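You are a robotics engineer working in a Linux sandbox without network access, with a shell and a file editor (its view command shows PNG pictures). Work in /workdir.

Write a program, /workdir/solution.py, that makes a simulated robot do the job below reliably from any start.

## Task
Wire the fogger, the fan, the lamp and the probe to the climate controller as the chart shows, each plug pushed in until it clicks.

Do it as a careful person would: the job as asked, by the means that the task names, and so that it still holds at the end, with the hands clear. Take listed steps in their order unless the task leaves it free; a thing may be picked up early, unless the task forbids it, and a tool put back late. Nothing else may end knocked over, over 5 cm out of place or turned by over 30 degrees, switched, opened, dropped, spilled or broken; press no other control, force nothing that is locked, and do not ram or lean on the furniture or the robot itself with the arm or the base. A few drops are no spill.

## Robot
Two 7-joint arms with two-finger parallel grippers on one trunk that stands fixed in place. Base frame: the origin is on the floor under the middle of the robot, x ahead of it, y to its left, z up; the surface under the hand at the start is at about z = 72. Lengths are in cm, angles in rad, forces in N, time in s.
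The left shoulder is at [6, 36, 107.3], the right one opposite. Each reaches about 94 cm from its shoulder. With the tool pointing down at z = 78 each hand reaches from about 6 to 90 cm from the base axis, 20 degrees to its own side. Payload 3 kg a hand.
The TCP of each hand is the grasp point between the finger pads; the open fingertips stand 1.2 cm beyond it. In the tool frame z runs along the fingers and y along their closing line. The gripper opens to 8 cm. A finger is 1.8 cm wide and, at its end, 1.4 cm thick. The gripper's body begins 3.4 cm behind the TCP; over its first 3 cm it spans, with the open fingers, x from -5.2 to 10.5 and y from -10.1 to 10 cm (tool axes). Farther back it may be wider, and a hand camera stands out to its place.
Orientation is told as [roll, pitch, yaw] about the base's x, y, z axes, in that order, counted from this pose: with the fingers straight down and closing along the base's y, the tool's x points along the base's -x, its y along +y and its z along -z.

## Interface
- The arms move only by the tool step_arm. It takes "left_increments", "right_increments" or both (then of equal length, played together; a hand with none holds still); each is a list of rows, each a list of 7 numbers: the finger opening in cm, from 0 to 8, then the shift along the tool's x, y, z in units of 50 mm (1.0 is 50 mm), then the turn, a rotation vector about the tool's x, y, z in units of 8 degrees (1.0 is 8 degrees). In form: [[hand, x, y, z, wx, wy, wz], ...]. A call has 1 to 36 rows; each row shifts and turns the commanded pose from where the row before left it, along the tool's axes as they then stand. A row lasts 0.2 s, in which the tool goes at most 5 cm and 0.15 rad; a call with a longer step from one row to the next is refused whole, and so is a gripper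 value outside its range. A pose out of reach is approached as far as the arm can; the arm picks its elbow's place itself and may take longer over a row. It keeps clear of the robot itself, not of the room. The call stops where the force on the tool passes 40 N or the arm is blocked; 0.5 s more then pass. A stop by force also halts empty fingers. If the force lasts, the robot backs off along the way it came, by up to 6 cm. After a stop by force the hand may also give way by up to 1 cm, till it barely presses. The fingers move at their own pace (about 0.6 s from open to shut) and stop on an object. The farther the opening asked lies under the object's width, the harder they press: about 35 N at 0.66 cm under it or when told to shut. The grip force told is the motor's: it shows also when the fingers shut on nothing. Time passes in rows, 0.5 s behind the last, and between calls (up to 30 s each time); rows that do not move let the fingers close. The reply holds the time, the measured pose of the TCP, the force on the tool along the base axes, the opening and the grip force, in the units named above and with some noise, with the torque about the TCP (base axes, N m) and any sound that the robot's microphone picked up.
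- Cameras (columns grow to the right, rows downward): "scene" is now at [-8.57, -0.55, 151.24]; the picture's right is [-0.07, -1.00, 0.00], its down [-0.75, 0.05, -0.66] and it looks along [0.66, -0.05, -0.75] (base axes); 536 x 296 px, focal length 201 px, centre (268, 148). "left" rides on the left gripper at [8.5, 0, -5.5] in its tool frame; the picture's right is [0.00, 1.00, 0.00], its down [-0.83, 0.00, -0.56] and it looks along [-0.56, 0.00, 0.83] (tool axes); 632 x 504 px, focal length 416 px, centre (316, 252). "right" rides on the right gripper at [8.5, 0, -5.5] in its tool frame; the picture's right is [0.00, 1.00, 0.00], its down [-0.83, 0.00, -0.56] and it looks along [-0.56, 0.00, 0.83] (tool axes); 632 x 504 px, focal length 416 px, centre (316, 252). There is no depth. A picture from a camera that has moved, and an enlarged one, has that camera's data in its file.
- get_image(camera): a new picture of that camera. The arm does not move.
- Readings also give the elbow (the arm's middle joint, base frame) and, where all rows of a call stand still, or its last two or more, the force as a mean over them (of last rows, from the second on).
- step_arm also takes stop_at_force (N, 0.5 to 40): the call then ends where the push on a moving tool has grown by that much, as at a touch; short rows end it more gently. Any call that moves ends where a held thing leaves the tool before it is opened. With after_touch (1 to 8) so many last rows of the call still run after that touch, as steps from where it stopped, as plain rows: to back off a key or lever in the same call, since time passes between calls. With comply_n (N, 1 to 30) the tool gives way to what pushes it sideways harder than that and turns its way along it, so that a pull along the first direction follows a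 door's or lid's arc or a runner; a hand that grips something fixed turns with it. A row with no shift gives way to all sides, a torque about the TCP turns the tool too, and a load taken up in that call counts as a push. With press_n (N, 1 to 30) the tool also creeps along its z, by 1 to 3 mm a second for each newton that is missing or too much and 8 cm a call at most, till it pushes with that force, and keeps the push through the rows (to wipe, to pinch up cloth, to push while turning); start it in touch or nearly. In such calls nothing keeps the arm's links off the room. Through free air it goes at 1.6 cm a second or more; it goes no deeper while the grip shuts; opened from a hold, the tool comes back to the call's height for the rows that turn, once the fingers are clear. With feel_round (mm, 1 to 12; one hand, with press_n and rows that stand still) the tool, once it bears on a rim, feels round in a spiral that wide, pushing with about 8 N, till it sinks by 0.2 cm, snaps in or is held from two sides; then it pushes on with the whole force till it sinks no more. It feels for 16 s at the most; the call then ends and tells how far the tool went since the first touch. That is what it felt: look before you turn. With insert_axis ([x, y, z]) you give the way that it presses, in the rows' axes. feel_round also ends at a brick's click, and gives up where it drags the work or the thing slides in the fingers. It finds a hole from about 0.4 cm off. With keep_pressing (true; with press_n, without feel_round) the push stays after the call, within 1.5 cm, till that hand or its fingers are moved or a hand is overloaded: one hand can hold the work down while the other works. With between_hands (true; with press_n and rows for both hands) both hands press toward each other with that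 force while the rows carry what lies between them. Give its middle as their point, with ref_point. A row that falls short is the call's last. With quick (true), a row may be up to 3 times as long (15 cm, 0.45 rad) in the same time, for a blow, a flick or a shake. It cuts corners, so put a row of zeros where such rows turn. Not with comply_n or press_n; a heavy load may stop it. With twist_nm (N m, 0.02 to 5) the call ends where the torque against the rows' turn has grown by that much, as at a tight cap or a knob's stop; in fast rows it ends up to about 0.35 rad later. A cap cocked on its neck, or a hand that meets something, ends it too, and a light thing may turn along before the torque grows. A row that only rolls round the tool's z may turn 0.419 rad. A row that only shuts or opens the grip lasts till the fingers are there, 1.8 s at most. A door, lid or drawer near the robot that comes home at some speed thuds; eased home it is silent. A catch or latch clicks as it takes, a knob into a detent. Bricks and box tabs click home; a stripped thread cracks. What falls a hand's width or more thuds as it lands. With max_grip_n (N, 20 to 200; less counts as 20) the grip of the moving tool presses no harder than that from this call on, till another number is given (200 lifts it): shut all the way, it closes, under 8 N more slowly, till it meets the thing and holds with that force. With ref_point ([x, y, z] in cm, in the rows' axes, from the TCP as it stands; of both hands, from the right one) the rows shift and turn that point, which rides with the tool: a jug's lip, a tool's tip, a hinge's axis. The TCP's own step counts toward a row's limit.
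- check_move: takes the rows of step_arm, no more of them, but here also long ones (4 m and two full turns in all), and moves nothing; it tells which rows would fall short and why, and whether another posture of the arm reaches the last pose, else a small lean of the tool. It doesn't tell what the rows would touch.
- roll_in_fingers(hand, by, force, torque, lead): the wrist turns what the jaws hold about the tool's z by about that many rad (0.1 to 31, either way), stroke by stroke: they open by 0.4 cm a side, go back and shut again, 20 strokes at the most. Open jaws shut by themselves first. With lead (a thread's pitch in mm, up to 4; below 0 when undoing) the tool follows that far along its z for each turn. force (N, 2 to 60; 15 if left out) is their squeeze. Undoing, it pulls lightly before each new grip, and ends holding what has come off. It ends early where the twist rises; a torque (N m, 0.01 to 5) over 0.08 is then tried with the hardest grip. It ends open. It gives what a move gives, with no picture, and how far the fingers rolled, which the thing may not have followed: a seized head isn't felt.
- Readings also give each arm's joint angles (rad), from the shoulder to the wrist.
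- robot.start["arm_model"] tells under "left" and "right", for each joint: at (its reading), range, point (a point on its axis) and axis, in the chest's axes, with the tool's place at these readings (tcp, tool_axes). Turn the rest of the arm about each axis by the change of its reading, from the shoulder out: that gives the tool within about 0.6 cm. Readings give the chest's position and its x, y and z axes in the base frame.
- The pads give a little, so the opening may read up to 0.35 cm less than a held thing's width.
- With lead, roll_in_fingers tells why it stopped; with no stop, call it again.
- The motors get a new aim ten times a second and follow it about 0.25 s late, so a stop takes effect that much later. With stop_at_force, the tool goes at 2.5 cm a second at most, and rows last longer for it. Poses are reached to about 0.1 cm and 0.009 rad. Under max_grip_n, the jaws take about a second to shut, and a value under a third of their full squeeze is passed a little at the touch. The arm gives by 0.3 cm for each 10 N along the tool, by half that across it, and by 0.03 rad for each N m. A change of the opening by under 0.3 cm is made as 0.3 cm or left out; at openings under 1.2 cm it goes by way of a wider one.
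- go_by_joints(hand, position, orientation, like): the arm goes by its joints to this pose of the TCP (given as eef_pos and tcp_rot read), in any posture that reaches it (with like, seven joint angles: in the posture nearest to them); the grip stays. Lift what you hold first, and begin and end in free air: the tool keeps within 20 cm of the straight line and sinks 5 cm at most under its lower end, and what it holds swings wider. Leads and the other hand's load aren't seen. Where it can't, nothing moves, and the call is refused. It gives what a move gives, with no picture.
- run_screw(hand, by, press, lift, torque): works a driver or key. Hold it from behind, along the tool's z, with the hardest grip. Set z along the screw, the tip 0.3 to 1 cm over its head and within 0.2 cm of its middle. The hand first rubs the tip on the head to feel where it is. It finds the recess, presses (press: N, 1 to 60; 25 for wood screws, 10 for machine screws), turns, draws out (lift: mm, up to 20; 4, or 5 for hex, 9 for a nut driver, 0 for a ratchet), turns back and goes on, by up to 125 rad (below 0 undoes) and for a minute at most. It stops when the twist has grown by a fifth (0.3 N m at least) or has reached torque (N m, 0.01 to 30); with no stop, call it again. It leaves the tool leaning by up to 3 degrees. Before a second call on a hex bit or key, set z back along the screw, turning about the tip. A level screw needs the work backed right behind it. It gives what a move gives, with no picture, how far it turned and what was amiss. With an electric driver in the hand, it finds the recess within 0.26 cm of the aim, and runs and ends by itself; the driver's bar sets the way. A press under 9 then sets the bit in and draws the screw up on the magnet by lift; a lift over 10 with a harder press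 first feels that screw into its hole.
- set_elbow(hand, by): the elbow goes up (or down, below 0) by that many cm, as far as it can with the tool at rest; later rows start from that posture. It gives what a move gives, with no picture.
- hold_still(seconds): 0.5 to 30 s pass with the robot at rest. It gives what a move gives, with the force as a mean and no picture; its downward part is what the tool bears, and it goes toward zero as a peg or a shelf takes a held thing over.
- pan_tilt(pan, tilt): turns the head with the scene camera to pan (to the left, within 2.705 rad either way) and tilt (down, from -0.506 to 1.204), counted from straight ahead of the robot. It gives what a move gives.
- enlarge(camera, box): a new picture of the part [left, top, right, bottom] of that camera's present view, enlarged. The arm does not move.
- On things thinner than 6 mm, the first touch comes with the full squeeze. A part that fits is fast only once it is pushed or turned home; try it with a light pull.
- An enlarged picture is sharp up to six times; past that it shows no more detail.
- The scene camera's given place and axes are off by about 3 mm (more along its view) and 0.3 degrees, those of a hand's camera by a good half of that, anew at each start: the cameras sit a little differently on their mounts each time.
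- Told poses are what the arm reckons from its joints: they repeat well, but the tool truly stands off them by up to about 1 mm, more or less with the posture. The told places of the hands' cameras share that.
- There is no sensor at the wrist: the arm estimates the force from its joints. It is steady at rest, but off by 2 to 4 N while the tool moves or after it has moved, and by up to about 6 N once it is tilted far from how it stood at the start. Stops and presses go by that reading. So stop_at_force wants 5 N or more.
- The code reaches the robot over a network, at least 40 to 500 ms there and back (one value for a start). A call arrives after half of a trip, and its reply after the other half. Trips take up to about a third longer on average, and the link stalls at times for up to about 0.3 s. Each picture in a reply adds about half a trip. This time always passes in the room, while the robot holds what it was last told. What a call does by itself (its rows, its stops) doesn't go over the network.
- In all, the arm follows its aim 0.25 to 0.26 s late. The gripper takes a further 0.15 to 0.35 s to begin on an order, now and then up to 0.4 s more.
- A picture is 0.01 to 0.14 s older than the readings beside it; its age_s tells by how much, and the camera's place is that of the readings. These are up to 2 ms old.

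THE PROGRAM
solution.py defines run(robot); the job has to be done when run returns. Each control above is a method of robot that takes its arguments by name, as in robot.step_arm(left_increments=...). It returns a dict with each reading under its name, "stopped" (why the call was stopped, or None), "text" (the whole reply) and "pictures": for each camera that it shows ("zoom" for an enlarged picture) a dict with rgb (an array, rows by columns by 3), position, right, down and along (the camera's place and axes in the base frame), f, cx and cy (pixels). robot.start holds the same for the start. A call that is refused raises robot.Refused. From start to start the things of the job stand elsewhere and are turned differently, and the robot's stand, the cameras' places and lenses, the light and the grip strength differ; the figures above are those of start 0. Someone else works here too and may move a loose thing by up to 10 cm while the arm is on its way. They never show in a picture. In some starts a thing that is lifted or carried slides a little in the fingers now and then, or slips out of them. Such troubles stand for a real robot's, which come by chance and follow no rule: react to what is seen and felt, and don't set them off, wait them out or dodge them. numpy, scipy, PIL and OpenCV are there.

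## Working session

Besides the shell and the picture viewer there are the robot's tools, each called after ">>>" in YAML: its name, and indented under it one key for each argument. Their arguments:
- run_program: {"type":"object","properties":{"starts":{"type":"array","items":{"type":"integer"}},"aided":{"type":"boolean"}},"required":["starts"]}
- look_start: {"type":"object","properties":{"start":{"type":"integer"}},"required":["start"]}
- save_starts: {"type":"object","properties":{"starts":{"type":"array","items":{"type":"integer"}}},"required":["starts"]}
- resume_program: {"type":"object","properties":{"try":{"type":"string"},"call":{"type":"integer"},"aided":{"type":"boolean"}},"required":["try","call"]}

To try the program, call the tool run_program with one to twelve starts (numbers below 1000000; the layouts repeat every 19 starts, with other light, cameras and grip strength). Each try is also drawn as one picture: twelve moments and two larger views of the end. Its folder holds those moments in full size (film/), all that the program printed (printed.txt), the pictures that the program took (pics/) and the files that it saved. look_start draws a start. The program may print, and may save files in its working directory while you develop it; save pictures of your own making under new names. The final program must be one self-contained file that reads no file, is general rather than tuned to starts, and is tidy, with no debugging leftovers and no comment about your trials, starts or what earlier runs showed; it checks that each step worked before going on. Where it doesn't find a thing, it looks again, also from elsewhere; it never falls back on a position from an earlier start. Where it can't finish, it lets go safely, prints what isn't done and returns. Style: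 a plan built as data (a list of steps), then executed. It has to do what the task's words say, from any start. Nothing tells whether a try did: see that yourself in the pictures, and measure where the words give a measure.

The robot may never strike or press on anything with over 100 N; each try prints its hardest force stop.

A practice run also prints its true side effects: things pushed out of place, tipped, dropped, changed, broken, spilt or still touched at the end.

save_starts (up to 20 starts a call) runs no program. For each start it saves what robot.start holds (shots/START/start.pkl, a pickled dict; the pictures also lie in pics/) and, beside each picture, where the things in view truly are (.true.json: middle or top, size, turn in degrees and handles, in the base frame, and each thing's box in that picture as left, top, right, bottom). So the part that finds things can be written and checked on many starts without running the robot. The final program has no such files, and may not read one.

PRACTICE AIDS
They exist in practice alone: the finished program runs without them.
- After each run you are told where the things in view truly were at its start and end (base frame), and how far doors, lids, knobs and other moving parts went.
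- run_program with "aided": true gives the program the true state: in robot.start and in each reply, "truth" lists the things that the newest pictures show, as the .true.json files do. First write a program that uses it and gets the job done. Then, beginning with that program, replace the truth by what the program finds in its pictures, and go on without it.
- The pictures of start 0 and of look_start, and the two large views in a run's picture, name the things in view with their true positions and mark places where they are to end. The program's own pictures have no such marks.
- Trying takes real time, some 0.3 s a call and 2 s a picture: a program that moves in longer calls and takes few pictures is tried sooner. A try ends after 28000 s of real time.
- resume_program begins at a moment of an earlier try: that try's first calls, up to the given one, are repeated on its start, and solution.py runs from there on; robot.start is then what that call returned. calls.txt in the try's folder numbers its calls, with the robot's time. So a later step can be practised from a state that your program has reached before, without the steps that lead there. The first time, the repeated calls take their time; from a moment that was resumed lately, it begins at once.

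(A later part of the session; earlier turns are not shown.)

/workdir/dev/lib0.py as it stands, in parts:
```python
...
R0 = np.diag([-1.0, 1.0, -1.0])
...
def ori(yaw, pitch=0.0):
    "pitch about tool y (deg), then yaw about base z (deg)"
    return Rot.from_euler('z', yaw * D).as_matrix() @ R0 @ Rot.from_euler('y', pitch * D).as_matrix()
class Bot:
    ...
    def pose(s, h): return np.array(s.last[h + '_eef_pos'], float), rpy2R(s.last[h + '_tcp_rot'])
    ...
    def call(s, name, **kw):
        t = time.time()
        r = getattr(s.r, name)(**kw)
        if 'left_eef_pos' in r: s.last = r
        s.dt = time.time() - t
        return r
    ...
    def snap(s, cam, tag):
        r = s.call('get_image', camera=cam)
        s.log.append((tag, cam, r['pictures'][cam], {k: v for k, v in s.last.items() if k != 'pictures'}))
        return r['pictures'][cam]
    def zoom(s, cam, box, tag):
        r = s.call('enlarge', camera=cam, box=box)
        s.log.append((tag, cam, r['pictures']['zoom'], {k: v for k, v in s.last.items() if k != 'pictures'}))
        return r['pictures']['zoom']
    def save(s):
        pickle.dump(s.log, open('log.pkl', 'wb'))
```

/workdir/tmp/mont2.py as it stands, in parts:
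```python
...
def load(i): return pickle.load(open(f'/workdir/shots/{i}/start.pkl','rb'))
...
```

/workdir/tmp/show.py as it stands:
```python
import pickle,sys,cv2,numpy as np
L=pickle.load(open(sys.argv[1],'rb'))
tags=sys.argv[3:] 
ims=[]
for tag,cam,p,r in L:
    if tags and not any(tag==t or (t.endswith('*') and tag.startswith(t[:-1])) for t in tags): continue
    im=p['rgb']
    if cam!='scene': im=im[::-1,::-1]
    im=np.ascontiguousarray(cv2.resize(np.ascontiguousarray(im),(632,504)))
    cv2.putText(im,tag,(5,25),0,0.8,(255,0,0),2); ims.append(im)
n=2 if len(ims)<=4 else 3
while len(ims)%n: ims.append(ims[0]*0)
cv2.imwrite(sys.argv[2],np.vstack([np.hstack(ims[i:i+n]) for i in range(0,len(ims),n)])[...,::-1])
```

>>> run_program:
  starts: [10,11,12,13,14,15,16,17,18]

```text
start 10: the program ran to its end; ended at 4 s after 7 calls; force stops 0; side effects: none; picture: runs/005_start10/film.png
truly, at the start (base frame, cm): blue lead middle [56.5, -10.1, 72.2]; blue plug middle [53.2, 18.2, 72.7], turned 7.0 degrees; blue plug middle [59.8, -38.4, 72.7], turned -173.0 degrees; yellow lead middle [46.8, -14.4, 72.2]; yellow plug middle [45.2, 17.5, 72.7], turned -1.0 degrees; yellow plug middle [48.4, -46.3, 72.7], turned -177.0 degrees; red lead middle [45.8, 0.8, 72.3]; red plug middle [52.6, 35.1, 72.7], turned -9.0 degrees; red plug middle [39.8, -33.7, 72.7], turned 169.0 degrees; green lead middle [59.2, 7.2, 72.3]; green plug middle [61.5, 27.9, 72.7], turned -7.0 degrees
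truly, at the end (base frame, cm): blue lead middle [56.5, -10.1, 72.2]; blue plug middle [53.2, 18.2, 72.7], turned 7.0 degrees; blue plug middle [59.8, -38.4, 72.7], turned -173.0 degrees; yellow lead middle [46.8, -14.4, 72.2]; yellow plug middle [45.2, 17.5, 72.7], turned -1.0 degrees; yellow plug middle [48.4, -46.3, 72.7], turned -177.0 degrees; red lead middle [45.8, 0.8, 72.3]; red plug middle [52.6, 35.1, 72.7], turned -9.0 degrees; red plug middle [39.8, -33.7, 72.7], turned 169.0 degrees; green lead middle [59.2, 7.2, 72.3]; green plug middle [61.5, 27.9, 72.7], turned -7.0 degrees; wiring chart middle [87.5, 1.4, 90.3], turned -83.0 degrees
[50.04, 26.98, 108.0] [49.97, -30.02, 107.97] None
[51.96, 26.97, 96.01] [51.94, -30.02, 95.97] None

start 11: the program ran to its end; ended at 9 s after 7 calls; force stops 0; side effects: none; picture: runs/005_start11/film.png
truly, at the start (base frame, cm): blue lead middle [49.1, -4.6, 72.3]; blue plug middle [48.1, 23.7, 72.7], turned 6.0 degrees; blue plug middle [49.0, -33.1, 72.7], turned 179.0 degrees; yellow lead middle [57.2, -13.5, 72.2]; yellow plug middle [61.0, 18.1, 72.7], turned -14.0 degrees; yellow plug middle [55.3, -45.4, 72.7], turned 177.0 degrees; red lead middle [43.7, -1.1, 72.3]; red plug middle [51.5, 33.4, 72.7], turned -13.0 degrees; red plug middle [37.9, -36.1, 72.7], turned 173.0 degrees; green lead middle [60.6, 7.8, 72.4]; green plug middle [57.0, 21.6, 72.7], turned -4.0 degrees; wiring chart middle [88.8, -15.6, 90.3], turned -99.0 degrees
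truly, at the end (base frame, cm): blue lead middle [49.1, -4.6, 72.3]; blue plug middle [48.1, 23.7, 72.7], turned 6.0 degrees; blue plug middle [49.0, -33.1, 72.7], turned 179.0 degrees; yellow lead middle [57.2, -13.5, 72.2]; yellow plug middle [61.0, 18.1, 72.7], turned -14.0 degrees; yellow plug middle [55.3, -45.4, 72.7], turned 177.0 degrees; red lead middle [43.7, -1.1, 72.3]; red plug middle [51.5, 33.4, 72.7], turned -13.0 degrees; red plug middle [37.9, -36.1, 72.7], turned 173.0 degrees; green lead middle [60.6, 7.8, 72.4]; green plug middle [57.0, 21.6, 72.7], turned -4.0 degrees; wiring chart middle [88.8, -15.6, 90.3], turned -99.0 degrees
[49.99, 26.98, 107.99] [50.02, -30.1, 108.08] None
[52.06, 27.0, 95.99] [51.96, -30.0, 96.02] None

start 12: the program ran to its end; ended at 5 s after 7 calls; force stops 0; side effects: none; picture: runs/005_start12/film.png
truly, at the start (base frame, cm): blue lead middle [45.4, -2.4, 72.3]; blue plug middle [46.4, 25.6, 72.7], turned 0.0 degrees; blue plug middle [35.4, -27.7, 72.7], turned 136.0 degrees; yellow lead middle [50.7, -20.6, 72.2]; yellow plug middle [57.5, 10.7, 72.7], turned -12.0 degrees; yellow plug middle [44.0, -51.9, 72.7], turned 168.0 degrees; red lead middle [46.0, -11.9, 72.3]; red plug middle [40.0, 22.8, 72.7], turned 11.0 degrees; red plug middle [52.6, -46.2, 72.7], turned -179.0 degrees; green lead middle [59.7, 7.4, 72.3]; green plug middle [58.5, 27.5, 72.7], turned -6.0 degrees
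truly, at the end (base frame, cm): blue lead middle [45.4, -2.4, 72.3]; blue plug middle [46.4, 25.6, 72.7], turned 0.0 degrees; blue plug middle [35.4, -27.7, 72.7], turned 136.0 degrees; yellow lead middle [50.7, -20.6, 72.2]; yellow plug middle [57.5, 10.7, 72.7], turned -12.0 degrees; yellow plug middle [44.0, -51.9, 72.7], turned 168.0 degrees; red lead middle [46.0, -11.9, 72.3]; red plug middle [40.0, 22.8, 72.7], turned 11.0 degrees; red plug middle [52.6, -46.2, 72.7], turned -179.0 degrees; green lead middle [59.7, 7.4, 72.3]; green plug middle [58.5, 27.5, 72.7], turned -6.0 degrees
[50.0, 27.06, 108.04] [49.99, -30.03, 107.98] None
[52.01, 26.95, 96.0] [52.03, -30.04, 96.09] None

start 13: the program ran to its end; ended at 7 s after 7 calls; force stops 0; side effects: none; picture: runs/005_start13/film.png
truly, at the start (base frame, cm): blue lead middle [41.7, 4.0, 72.4]; blue plug middle [48.7, -23.0, 72.9], turned -173.0 degrees; yellow lead middle [47.7, -12.2, 72.2]; yellow plug middle [48.4, 19.7, 72.7], turned -1.0 degrees; yellow plug middle [46.9, -44.2, 72.7], turned 179.0 degrees; red lead middle [41.5, -1.0, 72.2]; red plug middle [35.7, -36.0, 72.7], turned 171.0 degrees; green lead middle [60.0, 12.4, 72.3]; green plug middle [58.5, 32.6, 72.7], turned 7.0 degrees; wiring chart middle [90.6, -8.9, 90.3], turned -78.0 degrees
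truly, at the end (base frame, cm): blue lead middle [41.7, 4.0, 72.4]; blue plug middle [48.7, -23.0, 72.9], turned -173.0 degrees; yellow lead middle [47.7, -12.2, 72.2]; yellow plug middle [48.4, 19.7, 72.7], turned -1.0 degrees; yellow plug middle [46.9, -44.2, 72.7], turned 179.0 degrees; red lead middle [41.5, -1.0, 72.2]; red plug middle [35.7, -36.0, 72.7], turned 171.0 degrees; green lead middle [60.0, 12.4, 72.3]; green plug middle [58.5, 32.6, 72.7], turned 7.0 degrees; wiring chart middle [90.6, -8.9, 90.3], turned -78.0 degrees
[49.91, 26.97, 107.94] [49.96, -30.01, 107.98] None
[52.14, 27.04, 96.05] [52.05, -30.04, 96.08] None

start 14: the program ran to its end; ended at 4 s after 7 calls; force stops 0; side effects: none; picture: runs/005_start14/film.png
truly, at the start (base frame, cm): blue lead middle [57.3, 16.4, 72.2]; blue plug middle [57.6, 44.8, 72.7], turned -1.0 degrees; blue plug middle [56.8, -12.1, 72.7], turned 179.0 degrees; yellow lead middle [68.7, -1.5, 72.2]; yellow plug middle [68.7, 30.4, 72.7], turned 0.0 degrees; yellow plug middle [68.8, -33.5, 72.7], turned -180.0 degrees; red lead middle [50.2, 23.3, 72.2]; red plug middle [51.3, 58.7, 72.7], turned -2.0 degrees; green lead middle [72.9, 30.4, 72.5]; green plug middle [74.6, 52.2, 72.7], turned 0.0 degrees
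truly, at the end (base frame, cm): blue lead middle [57.3, 16.4, 72.2]; blue plug middle [57.6, 44.8, 72.7], turned -1.0 degrees; blue plug middle [56.8, -12.1, 72.7], turned 179.0 degrees; yellow lead middle [68.7, -1.5, 72.2]; yellow plug middle [68.7, 30.4, 72.7], turned 0.0 degrees; yellow plug middle [68.8, -33.5, 72.7], turned -180.0 degrees; red lead middle [50.2, 23.3, 72.2]; red plug middle [48.9, -12.2, 72.7], turned 178.0 degrees; green lead middle [72.9, 30.4, 72.5]; green plug middle [74.6, 52.2, 72.7], turned 0.0 degrees
[50.03, 26.94, 107.94] [49.97, -30.03, 107.96] None
[52.08, 27.07, 96.12] [51.99, -30.02, 96.05] None

start 15: the program ran to its end; ended at 5 s after 7 calls; force stops 0; side effects: none; picture: runs/005_start15/film.png
truly, at the start (base frame, cm): blue lead middle [48.8, 0.7, 72.3]; blue plug middle [43.4, 28.6, 72.7], turned 9.0 degrees; yellow lead middle [58.6, -13.1, 72.2]; yellow plug middle [57.9, 18.9, 72.7], turned 1.0 degrees; yellow plug middle [59.4, -45.0, 72.7], turned -179.0 degrees; red lead middle [45.8, 0.5, 72.2]; red plug middle [44.7, 36.0, 72.7], turned 3.0 degrees; green lead middle [60.2, 17.5, 72.3]; green plug middle [59.1, 37.5, 72.7], turned -2.0 degrees; wiring chart middle [94.5, -0.3, 90.3], turned -86.0 degrees
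truly, at the end (base frame, cm): blue lead middle [48.8, 0.7, 72.3]; blue plug middle [54.0, -27.3, 72.7], turned -170.0 degrees; yellow lead middle [58.6, -13.1, 72.2]; yellow plug middle [57.9, 18.9, 72.7], turned 1.0 degrees; yellow plug middle [59.4, -45.0, 72.7], turned -179.0 degrees; red lead middle [45.8, 0.5, 72.2]; green lead middle [60.2, 17.5, 72.3]; green plug middle [59.1, 37.5, 72.7], turned -2.0 degrees
[50.05, 26.99, 107.98] [49.92, -30.03, 108.02] None
[52.0, 27.01, 96.11] [51.98, -30.01, 95.96] None

start 16: the program ran to its end; ended at 3 s after 7 calls; force stops 0; side effects: none; picture: runs/005_start16/film.png
truly, at the start (base frame, cm): blue lead middle [54.6, 8.4, 72.2]; blue plug middle [59.3, 36.4, 72.7], turned -6.0 degrees; blue plug middle [49.0, -19.5, 72.7], turned 169.0 degrees; yellow lead middle [63.2, -1.8, 72.2]; yellow plug middle [62.2, 30.2, 72.7], turned 2.0 degrees; yellow plug middle [64.2, -33.7, 72.7], turned -178.0 degrees; red lead middle [59.7, 8.3, 72.2]; red plug middle [61.0, 43.8, 72.7], turned 1.0 degrees; red plug middle [58.1, -27.2, 72.7], turned 177.0 degrees; green lead middle [65.4, 22.7, 72.3]; green plug middle [65.0, 43.5, 72.7], turned 3.0 degrees; wiring chart middle [86.5, -2.1, 90.3], turned -73.0 degrees
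truly, at the end (base frame, cm): blue lead middle [54.6, 8.4, 72.2]; blue plug middle [59.3, 36.4, 72.7], turned -6.0 degrees; blue plug middle [49.0, -19.5, 72.7], turned 169.0 degrees; yellow lead middle [63.2, -1.8, 72.2]; yellow plug middle [62.2, 30.2, 72.7], turned 2.0 degrees; yellow plug middle [64.2, -33.7, 72.7], turned -178.0 degrees; red lead middle [59.7, 8.3, 72.2]; red plug middle [61.0, 43.8, 72.7], turned 1.0 degrees; red plug middle [58.1, -27.2, 72.7], turned 177.0 degrees; green lead middle [65.4, 22.7, 72.3]; green plug middle [65.0, 43.5, 72.7], turned 3.0 degrees; wiring chart middle [86.5, -2.1, 90.3], turned -73.0 degrees
[50.03, 27.03, 107.96] [50.03, -29.99, 107.98] None
[51.91, 26.97, 96.06] [51.97, -29.95, 96.07] None

start 17: the program ran to its end; ended at 6 s after 7 calls; force stops 0; side effects: none; picture: runs/005_start17/film.png
truly, at the start (base frame, cm): blue lead middle [49.3, 5.7, 72.2]; blue plug middle [51.0, 34.1, 72.7], turned -4.0 degrees; blue plug middle [47.4, -22.7, 72.7], turned 176.0 degrees; yellow lead middle [60.9, -11.3, 72.2]; yellow plug middle [61.8, 20.6, 72.7], turned -2.0 degrees; yellow plug middle [60.0, -43.3, 72.7], turned 178.0 degrees; red lead middle [58.0, -0.9, 72.2]; red plug middle [59.3, 34.5, 72.7], turned -2.0 degrees; red plug middle [56.6, -36.4, 72.7], turned 178.0 degrees; green lead middle [65.8, 13.7, 72.3]; green plug middle [64.3, 35.1, 72.7], turned 3.0 degrees; wiring chart middle [96.6, -8.2, 90.3], turned -93.0 degrees
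truly, at the end (base frame, cm): blue lead middle [49.3, 5.7, 72.2]; blue plug middle [51.0, 34.1, 72.7], turned -4.0 degrees; blue plug middle [47.4, -22.7, 72.7], turned 176.0 degrees; yellow lead middle [60.9, -11.3, 72.2]; yellow plug middle [61.8, 20.6, 72.7], turned -2.0 degrees; yellow plug middle [60.0, -43.3, 72.7], turned 178.0 degrees; red lead middle [58.0, -0.9, 72.2]; red plug middle [59.3, 34.5, 72.7], turned -2.0 degrees; red plug middle [56.6, -36.4, 72.7], turned 178.0 degrees; green lead middle [65.8, 13.7, 72.3]; green plug middle [64.3, 35.1, 72.7], turned 3.0 degrees
[49.99, 26.99, 108.03] [49.98, -30.05, 108.0] None
[52.0, 26.98, 95.93] [51.95, -30.02, 96.0] None

start 18: the program ran to its end; ended at 7 s after 7 calls; force stops 0; side effects: none; picture: runs/005_start18/film.png
truly, at the start (base frame, cm): blue lead middle [51.2, -1.0, 72.3]; blue plug middle [49.2, 27.3, 72.7], turned 5.0 degrees; blue plug middle [54.3, -29.2, 72.7], turned -174.0 degrees; yellow lead middle [57.5, -23.8, 72.2]; yellow plug middle [51.9, 7.6, 72.7], turned 1.0 degrees; yellow plug middle [63.1, -55.2, 72.7], turned -170.0 degrees; red lead middle [55.3, -7.2, 72.3]; red plug middle [62.1, 27.4, 72.7], turned -11.0 degrees; red plug middle [48.2, -41.8, 72.7], turned 168.0 degrees; green lead middle [65.0, 8.5, 72.4]; green plug middle [69.5, 28.6, 72.7], turned 5.0 degrees
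truly, at the end (base frame, cm): blue lead middle [51.2, -1.0, 72.3]; blue plug middle [49.2, 27.3, 72.7], turned 5.0 degrees; blue plug middle [54.3, -29.2, 72.7], turned -174.0 degrees; yellow lead middle [57.5, -23.8, 72.2]; yellow plug middle [51.9, 7.6, 72.7], turned 1.0 degrees; yellow plug middle [63.1, -55.2, 72.7], turned -170.0 degrees; red lead middle [55.3, -7.2, 72.3]; red plug middle [62.1, 27.4, 72.7], turned -11.0 degrees; red plug middle [48.2, -41.8, 72.7], turned 168.0 degrees; green lead middle [65.0, 8.5, 72.4]; green plug middle [69.5, 28.6, 72.7], turned 5.0 degrees; wiring chart middle [90.1, -16.8, 90.3], turned -70.0 degrees
[49.96, 26.94, 108.0] [49.97, -30.05, 107.97] None
[51.97, 26.96, 96.05] [52.12, -29.96, 96.09] None
```

```bash
cd /workdir
cat > tmp/surv.py <<'E'
import pickle,numpy as np,cv2,json,glob
def survey(i):
    f=glob.glob(f'/workdir/runs/00[45]_start{i}/log.pkl')[0]
    return {t:p for t,c,p,r in pickle.load(open(f,'rb'))}
def truth(i):
    T={}
    for c in ('scene','left','right'):
        for t in json.load(open(f'/workdir/shots/{i}/pics/000_{c}.true.json'))['things']:
            T[(t['name'],tuple(t['centre']))]=t
    return list(T.values())
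E
cat > tmp/m3.py <<'E'
import sys; sys.path.insert(0,'tmp')
from surv import *
def ray(p,u,v):
    d=p['along']+p['right']*(u-p['cx'])/p['f']+p['down']*(v-p['cy'])/p['f']; return d/np.linalg.norm(d)
def rings(p):
    g=cv2.cvtColor(p['rgb'],cv2.COLOR_RGB2GRAY)
    g=cv2.resize(g,None,fx=2,fy=2,interpolation=cv2.INTER_CUBIC)
    out=[]
    for th in range(80,200,15):
        cs,h=cv2.findContours((g>th).astype(np.uint8),cv2.RETR_CCOMP,cv2.CHAIN_APPROX_NONE)
        for i,c in enumerate(cs):
            if h[0][i][3]<0 and h[0][i][2]>=0 and 40<len(c)<400:
                e=cv2.fitEllipse(c); a=cv2.contourArea(c)
                hole=cv2.contourArea(cs[h[0][i][2]])
                if a>300 and abs(a/(np.pi/4*e[1][0]*e[1][1])-1)<0.03 and hole/a<0.25:
                    d=ray(p,(e[0][0]+.5)/2,(e[0][1]+.5)/2)
                    if d[2]>-.1: continue
                    X=p['position']+d*(76-p['position'][2])/d[2]
                    w=np.ptp(c[:,0,0])/2*((X-p['position'])@p['along'])/p['f']
                    if 1.55<w<2.2 and all(np.linalg.norm(X-o)>1 for o in out): out.append(X)
    return sorted(out,key=lambda X:-X[1])
for i in range(19):
    S=survey(i)
    P=np.array(rings(S['L1'])+rings(S['R1']))
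    c=P.mean(0);u=np.linalg.svd(P-c)[2][0];u*=np.sign(u[1]);n=np.array([u[1],-u[0],0])
    s=(P-P[0])@u
    o=P[0]-7.5*u
    txt=' '.join('%s(%.0f,%.1f)'%(t['name'][0],(np.array(t['centre'])-o)@u,-(np.array(t['centre'])-o)@n) for t in truth(i) if 'plug' in t['name'])
    print(i,o[:2].round(1),'yaw %.0f'%np.degrees(np.arctan2(n[1],n[0])),s.round(1),'dev %.2f'%np.abs((P-c)@n).max(),txt)
E
python3 tmp/m3.py
```

```text
0 [73.7 22.9] yaw -0 [  0.   -5.  -10.  -15.  -47.3 -59.4 -71.5] dev 0.05 b(9,22.9) b(-48,17.0) y(4,7.2) y(-59,15.5) r(14,13.7) r(-55,2.9) g(7,1.2)
1 [63.7 23.1] yaw 0 [  0.   -5.  -10.  -15.  -47.6 -59.6 -71.5] dev 0.07 b(11,20.1) b(-46,22.6) y(9,16.1) y(-54,7.5) r(7,8.6) r(-63,10.0) g(18,3.3)
2 [68.5 18.1] yaw -0 [  0.   -5.1 -10.1 -15.1 -47.4 -59.4 -71.4] dev 0.16 b(10,7.9) b(-47,7.4) y(-3,5.4) y(-67,2.9) r(18,26.0) r(-52,14.8) g(14,2.8)
3 [68.5 23.3] yaw 0 [  0.   -5.  -10.  -15.  -47.6 -59.7 -71.8] dev 0.07 b(15,17.0) b(-42,21.2) y(5,14.7) y(-58,21.2) r(11,20.9) r(-59,14.2) g(14,2.9)
4 [68.2  8.4] yaw 0 [  0.   -5.   -9.9 -47.9 -59.8 -71.6] dev 0.06 b(12,26.3) b(-44,14.3) y(1,16.0) y(-62,21.8) r(24,19.3) r(-46,25.6) g(8,6.0)
5 [68.8 28. ] yaw -0 [  0.   -5.1 -10.1 -15.2 -47.1 -59.1 -71.2] dev 0.13 b(2,9.0) b(-54,3.2) y(-2,16.1) y(-65,5.4) g(17,6.6)
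6 [63.2 22.9] yaw 0 [  0.   -5.  -10.  -15.  -47.3 -59.3 -71.3] dev 0.01 b(5,14.7) b(-51,3.1) y(-2,4.4) y(-65,9.9) r(14,18.9) g(18,1.8)
7 [73.3 13. ] yaw 1 [  0.   -4.9  -9.8 -14.8 -47.2 -59.3 -71.4] dev 0.19 b(14,18.5) b(-43,9.3) y(6,15.8) y(-58,16.3) r(24,17.6) r(-45,30.6) g(17,4.0)
8 [63.4 13. ] yaw -0 [  0.   -4.9  -9.9 -14.8 -47.6 -59.6 -71.5] dev 0.04 b(14,5.6) b(-43,6.6) y(-2,15.9) y(-65,6.1) r(21,13.6) r(-50,12.8) g(20,2.1)
9 [63.6 27.8] yaw -0 [  0.   -5.   -9.9 -14.9 -47.4 -59.3 -71.3] dev 0.14 b(7,3.9) b(-50,8.9) y(5,17.4) y(-59,17.2) r(22,18.9) r(-48,31.6) g(10,6.5)
10 [63.8 12.7] yaw -0 [  0.   -5.1 -10.2 -15.2 -47.3 -59.2 -71.1] dev 0.10 b(5,10.7) b(-51,3.6) y(5,18.7) y(-59,14.9) r(22,11.4) r(-47,23.6) g(15,2.4)
11 [63.4 13. ] yaw 0 [  0.   -5.  -10.  -15.1 -47.3 -59.3 -71.4] dev 0.03 b(11,15.3) b(-46,14.5) y(5,2.4) y(-58,8.2) r(20,11.9) r(-49,25.6) g(9,6.4)
12 [63.5 13. ] yaw -0 [  0.   -5.  -10.  -15.  -47.8 -59.7 -71.6] dev 0.03 b(13,17.1) b(-41,28.1) y(-2,6.0) y(-65,19.4) r(10,23.5) r(-59,10.8) g(15,5.0)
13 [63.3 17.9] yaw 0 [  0.   -5.   -9.9 -14.9 -47.3 -59.4 -71.5] dev 0.02 b(-41,14.7) y(2,14.9) y(-62,16.5) r(-54,27.7) g(15,4.8)
14 [73.6 33.4] yaw -0 [  0.   -5.1 -10.1 -15.2 -48.1 -60.  -72. ] dev 0.15 b(11,16.1) b(-46,16.6) y(-3,4.9) y(-67,4.5) r(25,22.5) g(19,-0.9)
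15 [63.8 23.2] yaw 0 [  0.   -5.  -10.  -15.  -47.5 -59.6 -71.8] dev 0.04 b(5,20.3) y(-4,5.9) y(-68,4.8) r(13,19.0) g(14,4.6)
16 [68.9 27.9] yaw -1 [  0.   -5.1 -10.1 -15.2 -47.6 -59.6 -71.5] dev 0.16 b(8,9.7) b(-48,19.5) y(2,6.8) y(-62,4.2) r(16,8.1) r(-55,10.3) g(16,4.1)
17 [68.7 18.3] yaw 0 [  0.   -5.  -10.1 -15.1 -47.8 -59.8 -71.7] dev 0.03 b(16,17.7) b(-41,21.3) y(2,6.9) y(-62,8.7) r(16,9.4) r(-55,12.1) g(17,4.4)
18 [68.6 12.8] yaw -0 [  0.   -5.  -10.  -15.  -47.5 -59.4 -71.3] dev 0.08 b(14,19.5) b(-42,14.1) y(-5,16.7) y(-68,5.1) r(15,6.6) r(-55,20.1) g(16,-0.8)
```

```bash
cd /workdir
cat > dev/lib1.py <<'E'
def head(phi, th): return ori(phi - 180, th)
class Arm:
    def __init__(s, b, h):
        s.b, s.h = b, h; s.phi = 180.0 if h == 'left' else -180.0; s.th = 0.0
    def go(s, p, phi=None, th=None, g=None, step=4.0, hold=0, quiet=False, **kw):
        b, h = s.b, s.h
        phi = s.phi if phi is None else phi; th = s.th if th is None else th
        p = np.array(p, float)
        if g is not None: b.grip[h] = g
        p0, Ra = b.pose(h)
        n = max(1, int(np.ceil(max(np.linalg.norm(p - p0) / step, np.hypot(phi - s.phi, th - s.th) / 7.5))))
        rows = []; cur = (p0, Ra)
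        for i in range(1, n + 1):
            t = i / n
            nxt = (p0 + (p - p0) * t, head(s.phi + (phi - s.phi) * t, s.th + (th - s.th) * t))
            rows += b.rows(h, nxt[0], nxt[1], frm=cur, step=4.9, turn=0.149); cur = nxt
        rows += [[b.grip[h], 0, 0, 0, 0, 0, 0]] * hold
        s.phi, s.th = phi, th
        while rows:
            r = b.call('step_arm', **{h + '_increments': rows[:36]}, **kw); rows = rows[36:]
            if r['stopped']: break
        q, Q = b.pose(h)
        if not quiet or r['stopped']:
            print(h[0], 'to', np.round(p, 2), 'err', np.round(q - p, 2), '%.3f' % np.linalg.norm(Rot.from_matrix(Q.T @ cur[1]).as_rotvec()), 'F', r[h + '_force'], 'w', r[h + '_gripper_width'], r[h + '_gripper_force'], r['stopped'], 'j', np.round(r[h + '_joint angles'], 1), 't', r['t'], 'real %.1f' % b.dt, extra(r))
        return r
    def p(s): return s.b.pose(s.h)[0]
KNOWN = ('t:', 'left_', 'right_', 'chest', 'head pan', 'left joints', 'right joints')
def extra(r): return ' | '.join(l for l in r['text'].split('\n') if not l.startswith(KNOWN))
def plugs(r, colour): return [t for t in r['truth'] if t['name'] == colour + ' plug']
def unit(phi): return np.array([np.cos(phi * D), np.sin(phi * D), 0.0])
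UP = np.array([0, 0, 1.0])
E
cat > dev/e3.py <<'E'
def run(robot):
    b = Bot(robot); A = Arm(b, 'left')
    print(type(robot.start['truth']))
    c = np.array([51.0, 34.1, 72.7]); phi = 86.0
    tcp = c - 0.9 * unit(phi); tcp[2] = 73.6
    A.go(tcp + 12 * UP, phi, 45, g=3.0); b.snap('left', 'hi')
    A.go(tcp + 3 * UP); b.snap('left', 'pre'); b.zoom('left', [190, 150, 442, 420], 'prez')
    A.go(tcp, step=1, stop_at_force=8); b.snap('left', 'down')
    A.go(A.p() - UP * 0.6, step=0.2, stop_at_force=6)
    A.go(tcp)
    A.go(tcp, g=0, hold=3); b.snap('left', 'grip')
    A.go(tcp + 6 * UP, step=2); b.snap('left', 'lift'); b.zoom('left', [190, 210, 442, 480], 'liftz')
    S = np.array([68.6, 20.8, 76.0])
    A.go([58.5, 20.8, 76.9 + 3], 0, step=2); b.snap('left', 'st')
    A.go([58.5, 20.8, 76.9], 0, step=2); b.snap('left', 'st2')
    r = b.call('get_image', camera='left'); print(plugs(r, 'blue'))
    A.go([64.0, 20.8, 76.9], 0, step=2); b.snap('left', 'near')
    ax = list(b.pose('left')[1].T @ unit(0))
    r = b.call('step_arm', left_increments=[[0, 0, 0, 0, 0, 0, 0]] * 10, press_n=20, insert_axis=ax, feel_round=4)
    print(r['left_eef_pos'], r['left_force'], r['left_gripper_width'], r['t'], b.dt, r['stopped'], extra(r))
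    b.snap('left', 'in')
    r = b.call('get_image', camera='left'); print(plugs(r, 'blue'))
    A.go(A.p(), g=2.6, hold=3)
    A.go(A.p() + [-4, 0, 6]); b.snap('left', 'after')
    r = b.call('get_image', camera='left'); print(plugs(r, 'blue'))
    b.save()
E
cat dev/lib0.py dev/lib1.py dev/e3.py > solution.py
```

```text
(no output)
```

>>> run_program:
  starts: [17]
  aided: true

```text
start 17: the program ran to its end; ended at 34 s after 28 calls; force stops 0; side effects: none; picture: runs/006_start17/film.png
truly, at the start (base frame, cm): blue lead middle [49.3, 5.7, 72.2]; blue plug middle [51.0, 34.1, 72.7], turned -4.0 degrees; blue plug middle [47.4, -22.7, 72.7], turned 176.0 degrees; yellow lead middle [60.9, -11.3, 72.2]; yellow plug middle [61.8, 20.6, 72.7], turned -2.0 degrees; yellow plug middle [60.0, -43.3, 72.7], turned 178.0 degrees; red lead middle [58.0, -0.9, 72.2]; red plug middle [59.3, 34.5, 72.7], turned -2.0 degrees; red plug middle [56.6, -36.4, 72.7], turned 178.0 degrees; green lead middle [65.8, 13.7, 72.3]; green plug middle [64.3, 35.1, 72.7], turned 3.0 degrees; wiring chart middle [96.6, -8.2, 90.3], turned -93.0 degrees
truly, at the end (base frame, cm): blue lead middle [50.6, 3.0, 72.8]; blue plug middle [66.9, 20.5, 76.0], turned -91.0 degrees; blue plug middle [47.3, -23.9, 72.7], turned 174.0 degrees; yellow lead middle [60.9, -11.3, 72.2]; yellow plug middle [61.8, 20.6, 72.7], turned -2.0 degrees; yellow plug middle [60.0, -43.3, 72.7], turned 178.0 degrees; red lead middle [58.0, -0.9, 72.2]; red plug middle [59.3, 34.5, 72.7], turned -2.0 degrees; red plug middle [56.6, -36.4, 72.7], turned 178.0 degrees; green lead middle [65.8, 13.7, 72.3]; green plug middle [64.3, 35.1, 72.7], turned 3.0 degrees; wiring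 chart middle [96.6, -8.2, 90.3], turned -93.0 degrees
left hand): the force on the tool changed by as much as was asked; the commanded pose now lies on the row's line, as far along as the tool got
l to [50.94 33.2  73.6 ] err [-0.06 -0.04  0.02] 0.002 F [1.4, 2.3, 2.3] w 2.95 0.0 None j [ 0.3  0.6 -0.   2.3 -1.1  0.9 -0.4] t 11.6 real 0.7 
l to [50.94 33.2  73.6 ] err [ 0.03  0.06 -0.01] 0.002 F [-1.0, 1.8, 2.0] w 1.33 32.7 None j [ 0.3  0.6 -0.   2.3 -1.1  0.9 -0.4] t 13.2 real 1.6 
l to [50.94 33.2  79.6 ] err [-0.04  0.11 -0.07] 0.006 F [-0.5, 2.1, 0.8] w 1.33 31.4 None j [ 0.3  0.4  0.   2.4 -1.1  0.9 -0.5] t 15.4 real 3.4 
l to [58.5 20.8 79.9] err [ 0.01 -0.05  0.05] 0.004 F [-0.1, -1.1, 1.9] w 1.33 32.0 None j [ 0.2  0.5  0.1  2.2 -2.6  0.4 -0.4] t 19.7 real 8.1 
l to [58.5 20.8 76.9] err [0.02 0.02 0.03] 0.006 F [-0.1, -1.1, 2.7] w 1.33 32.1 None j [ 0.2  0.5  0.1  2.2 -2.6  0.4 -0.3] t 21.5 real 2.4 
[{'name': 'blue plug', 'centre': [59.3, 20.8, 76.0], 'size': [1.4, 1.4, 5.0], 'yaw': -89.0, 'tilt': 90, 'foot_top_z': [75.3, 76.7]}, {'name': 'blue plug', 'centre': [47.3, -23.9, 72.7], 'size': [1.4, 1.4, 5.0], 'yaw': 172.0, 'tilt': 90, 'foot_top_z': [72.0, 73.4]}]
l to [64.  20.8 76.9] err [-0.04 -0.02 -0.05] 0.005 F [0.4, -1.4, 1.5] w 1.33 32.3 None j [ 0.2  0.6  0.   2.  -2.6  0.3 -0.4] t 24.0 real 3.1 
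[66.14, 20.57, 76.98] [-0.4, -0.9, 3.7] 1.33 28.8 9.92491865158081 stopped in row 10 (left hand): it sank and bears again, or is held from two sides; the commanded pose is now the measured one the left tool went since the first touch: [0.64, 0.01, 0.09] | heard: snap | stopped in row 10 (left hand): it sank and bears again, or is held from two sides; the commanded pose is now the measured one
[{'name': 'blue plug', 'centre': [67.0, 20.5, 76.0], 'size': [1.4, 1.4, 5.0], 'yaw': -91.0, 'tilt': 91, 'foot_top_z': [75.3, 76.7]}, {'name': 'blue plug', 'centre': [47.3, -23.9, 72.7], 'size': [1.4, 1.4, 5.0], 'yaw': 174.0, 'tilt': 90, 'foot_top_z': [72.0, 73.4]}]
l to [66.14 20.57 76.98] err [-0.02 -0.02  0.04] 0.007 F [-0.4, -0.1, 1.8] w 2.62 0.0 None j [ 0.2  0.7  0.   1.9 -2.6  0.3 -0.4] t 31.5 real 1.8 
l to [62.12 20.55 83.02] err [-0.01  0.04 -0.15] 0.005 F [0.6, -0.5, 1.6] w 2.62 0.0 None j [ 0.2  0.5  0.   2.1 -2.5  0.3 -0.5] t 32.7 real 0.7 
[{'name': 'blue plug', 'centre': [66.9, 20.5, 76.0], 'size': [1.4, 1.4, 5.0], 'yaw': -91.0, 'tilt': 91, 'foot_top_z': [75.2, 76.7]}, {'name': 'blue plug', 'centre': [47.3, -23.9, 72.7], 'size': [1.4, 1.4, 5.0], 'yaw': 174.0, 'tilt': 90, 'foot_top_z': [72.0, 73.4]}]
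```

```bash
cd /workdir; head -6 runs/006_start17/printed.txt | cut -c1-260; cat > tmp/show.py <<'E'
import pickle,sys,cv2,numpy as np
L=pickle.load(open(sys.argv[1],'rb'))
tags=sys.argv[3:] 
ims=[]
for e in L:
    tag,cam,p=e[:3]
    if tags and not any(tag==t or (t.endswith('*') and tag.startswith(t[:-1])) for t in tags): continue
    ims.append((tag,p['rgb']))
n=2 if len(ims)<=4 else 3 if len(ims)<=9 else 4
w=min(632,1400//n);h=w*504//632
out=[]
for tag,im in ims:
    im=np.ascontiguousarray(cv2.resize(np.ascontiguousarray(im),(w,h),interpolation=cv2.INTER_AREA))
    cv2.putText(im,tag,(5,20),0,0.6,(255,0,0),2); out.append(im)
while len(out)%n: out.append(out[0]*0)
cv2.imwrite(sys.argv[2],np.vstack([np.hstack(out[i:i+n]) for i in range(0,len(out),n)])[...,::-1])
E
python3 tmp/show.py runs/006_start17/log.pkl tmp/a.png
```

```text
<class 'list'>
l to [50.94 33.2  85.6 ] err [-0.03 -0.06 -0.06] 0.004 F [-0.4, 1.1, 1.0] w 2.95 0.0 None j [ 0.3  0.3  0.   2.4 -1.   1.  -0.6] t 3.5 real 2.2 
l to [50.94 33.2  76.6 ] err [ 0.04 -0.01  0.03] 0.002 F [-1.2, 2.3, 0.9] w 2.95 0.0 None j [ 0.3  0.5  0.   2.3 -1.1  0.9 -0.4] t 5.5 real 1.0 
l to [50.94 33.2  73.6 ] err [ 0.04 -0.03  0.03] 0.001 F [-0.9, 0.9, 1.1] w 2.95 0.1 None j [ 0.3  0.6 -0.   2.3 -1.1  0.9 -0.4] t 8.6 real 1.4 
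l to [50.98 33.17 73.03] err [-0.01  0.    0.47] 0.002 F [-0.6, 1.0, 1.1] w 2.95 0.2 stopped in row 3 (left hand): the force on the tool changed by as much as was asked; the commanded pose now lies on the row's line, as far along as the tool got j [ 0.3  0.6 -
l to [50.94 33.2  73.6 ] err [-0.06 -0.04  0.02] 0.002 F [1.4, 2.3, 2.3] w 2.95 0.0 None j [ 0.3  0.6 -0.   2.3 -1.1  0.9 -0.4] t 11.6 real 0.7 
```

View /workdir/tmp/a.png

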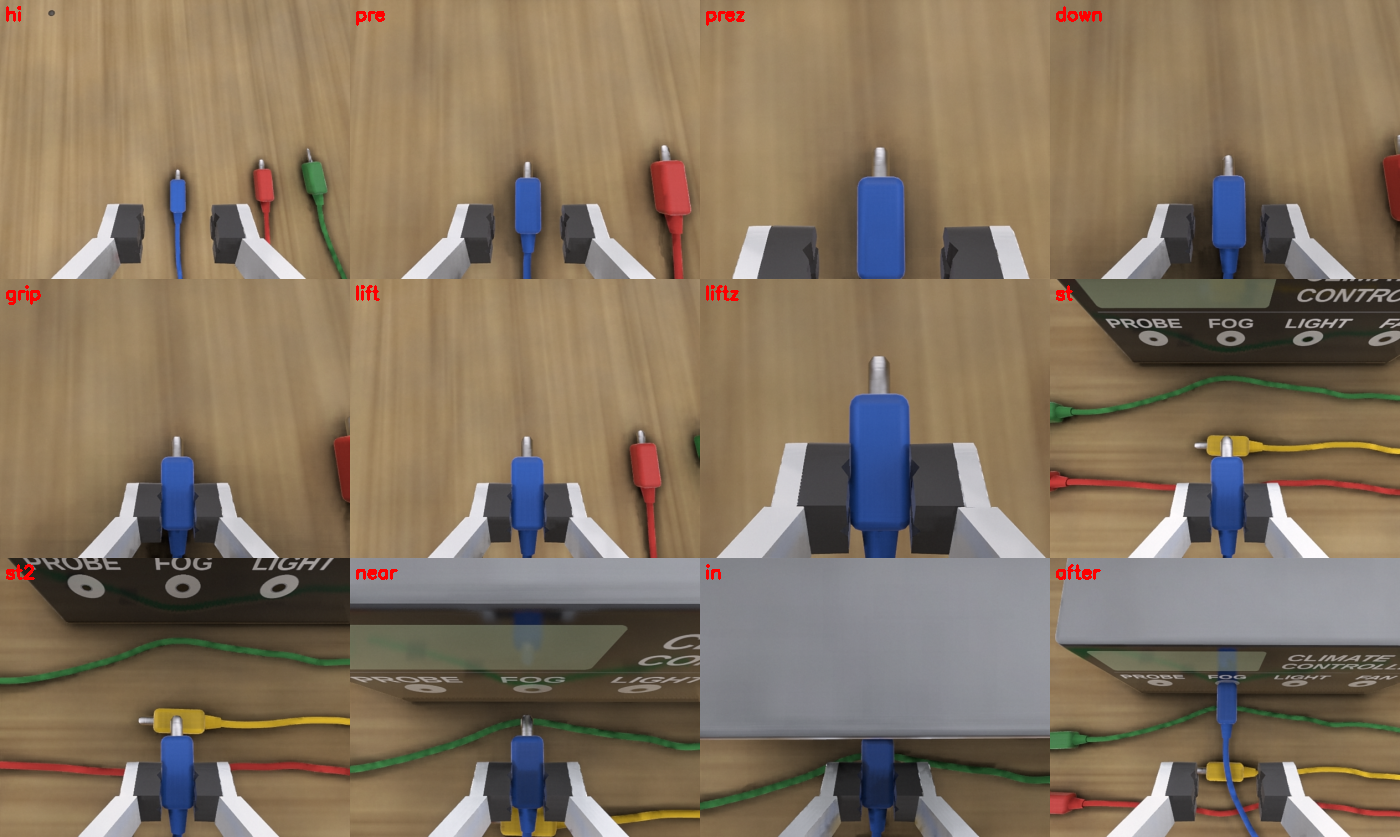

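```bash
cd /workdir
cat > dev/e4.py <<'E'
def show(b, cam, colour, tag):
    b.snap(cam, tag)
    r = b.call('get_image', camera=cam); print(tag, [(t['name'], t['centre'], t['yaw'], t['tilt'], t['foot_top_z']) for t in r['truth'] if 'plug' in t['name'] and t['name'][0] in colour])
def run(robot):
    b = Bot(robot); A = Arm(b, 'left'); B = Arm(b, 'right')
    B.go([62, -32, 90], 0, 45, g=0, quiet=True)
    B.go([68, -31.8, 79], quiet=True); show(b, 'right', 'r', 'r0')
    B.go([71.6, -31.8, 76], quiet=True)
    B.go([71.6, -31.8, 74.2], step=0.5, stop_at_force=5)
    B.go(B.p() + [-4, 0, 0], step=1); b.snap('right', 'r1')
    B.go(B.p() + [-8, 0, 0], step=1); b.snap('right', 'r2')
    B.go(B.p() + [-3, 0, 8], quiet=True); show(b, 'right', 'r', 'r3')
    A.go([62, 29, 90], 0, 58, g=0, quiet=True)
    A.go([68, 29.5, 79], quiet=True); show(b, 'left', 'g', 'g0')
    A.go([71.65, 29.5, 76], quiet=True)
    A.go([71.65, 29.5, 74.2], step=0.5, stop_at_force=5)
    A.go(A.p() + [-3, 0, -0.1], step=0.7); b.snap('left', 'g1')
    A.go(A.p() + [-3, 0, 6], quiet=True); show(b, 'left', 'gy', 'g2')
    r = b.call('get_image', camera='left'); c = np.array(plugs(r, 'green')[0]['centre'])
    x = min(71.6, c[0] + 1.6)
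    A.go([x, c[1] - 0.9, 76], 0, 45, quiet=True)
    A.go([x, c[1] - 0.9, 74.1], step=0.5, stop_at_force=5)
    A.go(A.p() + [-6, 0, 0], step=1); b.snap('left', 'g3')
    A.go(A.p() + [-8, 0, 0], step=1); b.snap('left', 'g4')
    A.go(A.p() + [-3, 0, 8], quiet=True); show(b, 'left', 'gyr', 'g5')
    b.save()
E
cat dev/lib0.py dev/lib1.py dev/e4.py > solution.py; sed -i "s/r\['stopped'\], 'j'/bool(r['stopped']), 'j'/; s/if not l.startswith(KNOWN))/if not l.startswith(KNOWN + ('stopped',)))/" dev/lib1.py;  cat dev/lib0.py dev/lib1.py dev/e4.py > solution.py
```

```text
(no output)
```

>>> run_program:
  starts: [0]
  aided: true

```text
start 0: the program ran to its end; ended at 40 s after 34 calls; force stops 1, the hardest at 40 N; side effects: none; picture: runs/007_start0/film.png
truly, at the start (base frame, cm): blue lead middle [53.8, 3.8, 72.2]; blue plug middle [50.8, 32.1, 72.7], turned 6.0 degrees; blue plug middle [56.6, -24.6, 72.7], turned -174.0 degrees; yellow lead middle [62.0, -4.5, 72.3]; yellow plug middle [66.5, 27.0, 72.7], turned -7.0 degrees; yellow plug middle [58.1, -36.2, 72.7], turned 172.0 degrees; red lead middle [65.6, 2.4, 72.2]; red plug middle [60.0, 37.3, 72.7], turned 5.0 degrees; red plug middle [70.7, -32.6, 72.7], turned -171.0 degrees; green lead middle [69.4, 13.7, 72.4]; green plug middle [72.5, 30.1, 72.7], turned -4.0 degrees
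truly, at the end (base frame, cm): blue lead middle [53.8, 3.8, 72.2]; blue plug middle [50.8, 32.1, 72.7], turned 6.0 degrees; blue plug middle [56.6, -24.6, 72.7], turned -174.0 degrees; yellow lead middle [62.0, -4.5, 72.3]; yellow plug middle [66.6, 27.0, 72.7], turned -8.0 degrees; yellow plug middle [58.1, -36.2, 72.7], turned 173.0 degrees; red lead middle [63.5, 2.2, 72.2]; red plug middle [60.0, 37.3, 72.7], turned 5.0 degrees; red plug middle [59.8, -32.3, 72.7], turned 162.0 degrees; green lead middle [69.4, 13.7, 72.4]; green plug middle [72.4, 30.1, 72.7], turned -4.0 degrees
r0 [('red plug', [60.0, 37.3, 72.7], 5.0, 90, [72.0, 73.4]), ('red plug', [70.7, -32.6, 72.7], -171.0, 90, [72.0, 73.4])]
r to [ 71.6 -31.8  74.2] err [ 0.13 -0.02  0.18] 0.007 F [-0.4, 1.3, -2.6] w 0.0 27.6 True j [-0.2  0.9  0.2  1.7 -2.7  0.2 -0.6] t 10.3 real 2.3 
r to [ 67.73 -31.82  74.38] err [-0.01  0.02  0.21] 0.014 F [2.4, 2.8, 1.5] w 0.0 26.8 False j [-0.3  0.8  0.3  1.9 -2.8  0.3 -0.5] t 11.7 real 4.0 
r to [ 59.72 -31.8   74.59] err [ 0.17 -0.01  0.3 ] 0.008 F [7.4, 4.6, 10.4] w 0.0 27.6 False j [-0.4  0.6  0.4  2.2 -2.9  0.5 -0.5] t 14.2 real 8.0 
r3 [('red plug', [60.0, 37.3, 72.7], 5.0, 90, [72.0, 73.4]), ('red plug', [59.8, -32.3, 72.7], 162.0, 90, [72.0, 73.4])]
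g0 [('green plug', [72.5, 30.1, 72.7], -4.0, 90, [72.0, 73.4])]
l to [71.65 29.5  74.2 ] err [-2.42 -0.03  3.9 ] 0.004 F [-1.2, 1.6, -3.1] w 0.0 26.3 False j [-0.8  1.   0.9  2.1 -2.9  0.7 -0.9] t 27.2 real 0.6 left hand out of reach, approached as far as the arm can: row 1 (row 1: joint 5 at its end (1 is at the shoulder); short by 0.3 cm and 0.0 rad)
l to [66.23 29.47 78.  ] err [1.74 0.05 0.16] 0.011 F [-1.3, 1.5, -3.9] w 0.0 26.6 False j [-0.9  1.   0.9  2.1 -2.9  0.7 -0.9] t 28.5 real 1.0 left hand out of reach, approached as far as the arm can: row 3 (row 3: joint 5 at its end (1 is at the shoulder); short by 0.4 cm and 0.0 rad)
g2 [('yellow plug', [66.5, 27.0, 72.7], -7.0, 90, [72.0, 73.4]), ('yellow plug', [58.1, -36.2, 72.7], 173.0, 90, [72.0, 73.4]), ('green plug', [72.5, 30.1, 72.7], -4.0, 90, [72.0, 73.4])]
l to [71.6 29.2 74.1] err [0.04 0.04 0.79] 0.005 F [-0.6, 1.6, -0.8] w 0.0 26.5 True j [-0.7  1.1  0.8  1.9 -2.5  0.5 -1.2] t 33.1 real 1.4 
l to [65.64 29.24 74.89] err [ 0.04 -0.01 -0.02] 0.011 F [-2.3, 0.3, -1.8] w 0.0 0.2 True j [-0.8  1.   0.8  2.1 -2.6  0.6 -1.1] t 35.2 real 3.5 stops so far: 1, the hardest at 40 N
l to [57.68 29.23 74.87] err [0.04 0.01 0.  ] 0.007 F [-2.1, 2.4, -1.5] w 0.0 0.0 False j [-0.9  0.9  0.9  2.3 -2.7  0.7 -0.9] t 37.6 real 1.8 stops so far: 1, the hardest at 40 N
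g5 [('yellow plug', [66.6, 27.0, 72.7], -8.0, 90, [72.0, 73.4]), ('yellow plug', [58.1, -36.2, 72.7], 173.0, 90, [72.0, 73.4]), ('red plug', [60.0, 37.3, 72.7], 5.0, 90, [72.0, 73.4]), ('red plug', [59.8, -32.3, 72.7], 162.0, 90, [72.0, 73.4]), ('green plug', [72.4, 30.1, 72.7], -4.0, 90, [72.0, 73.4])]
```

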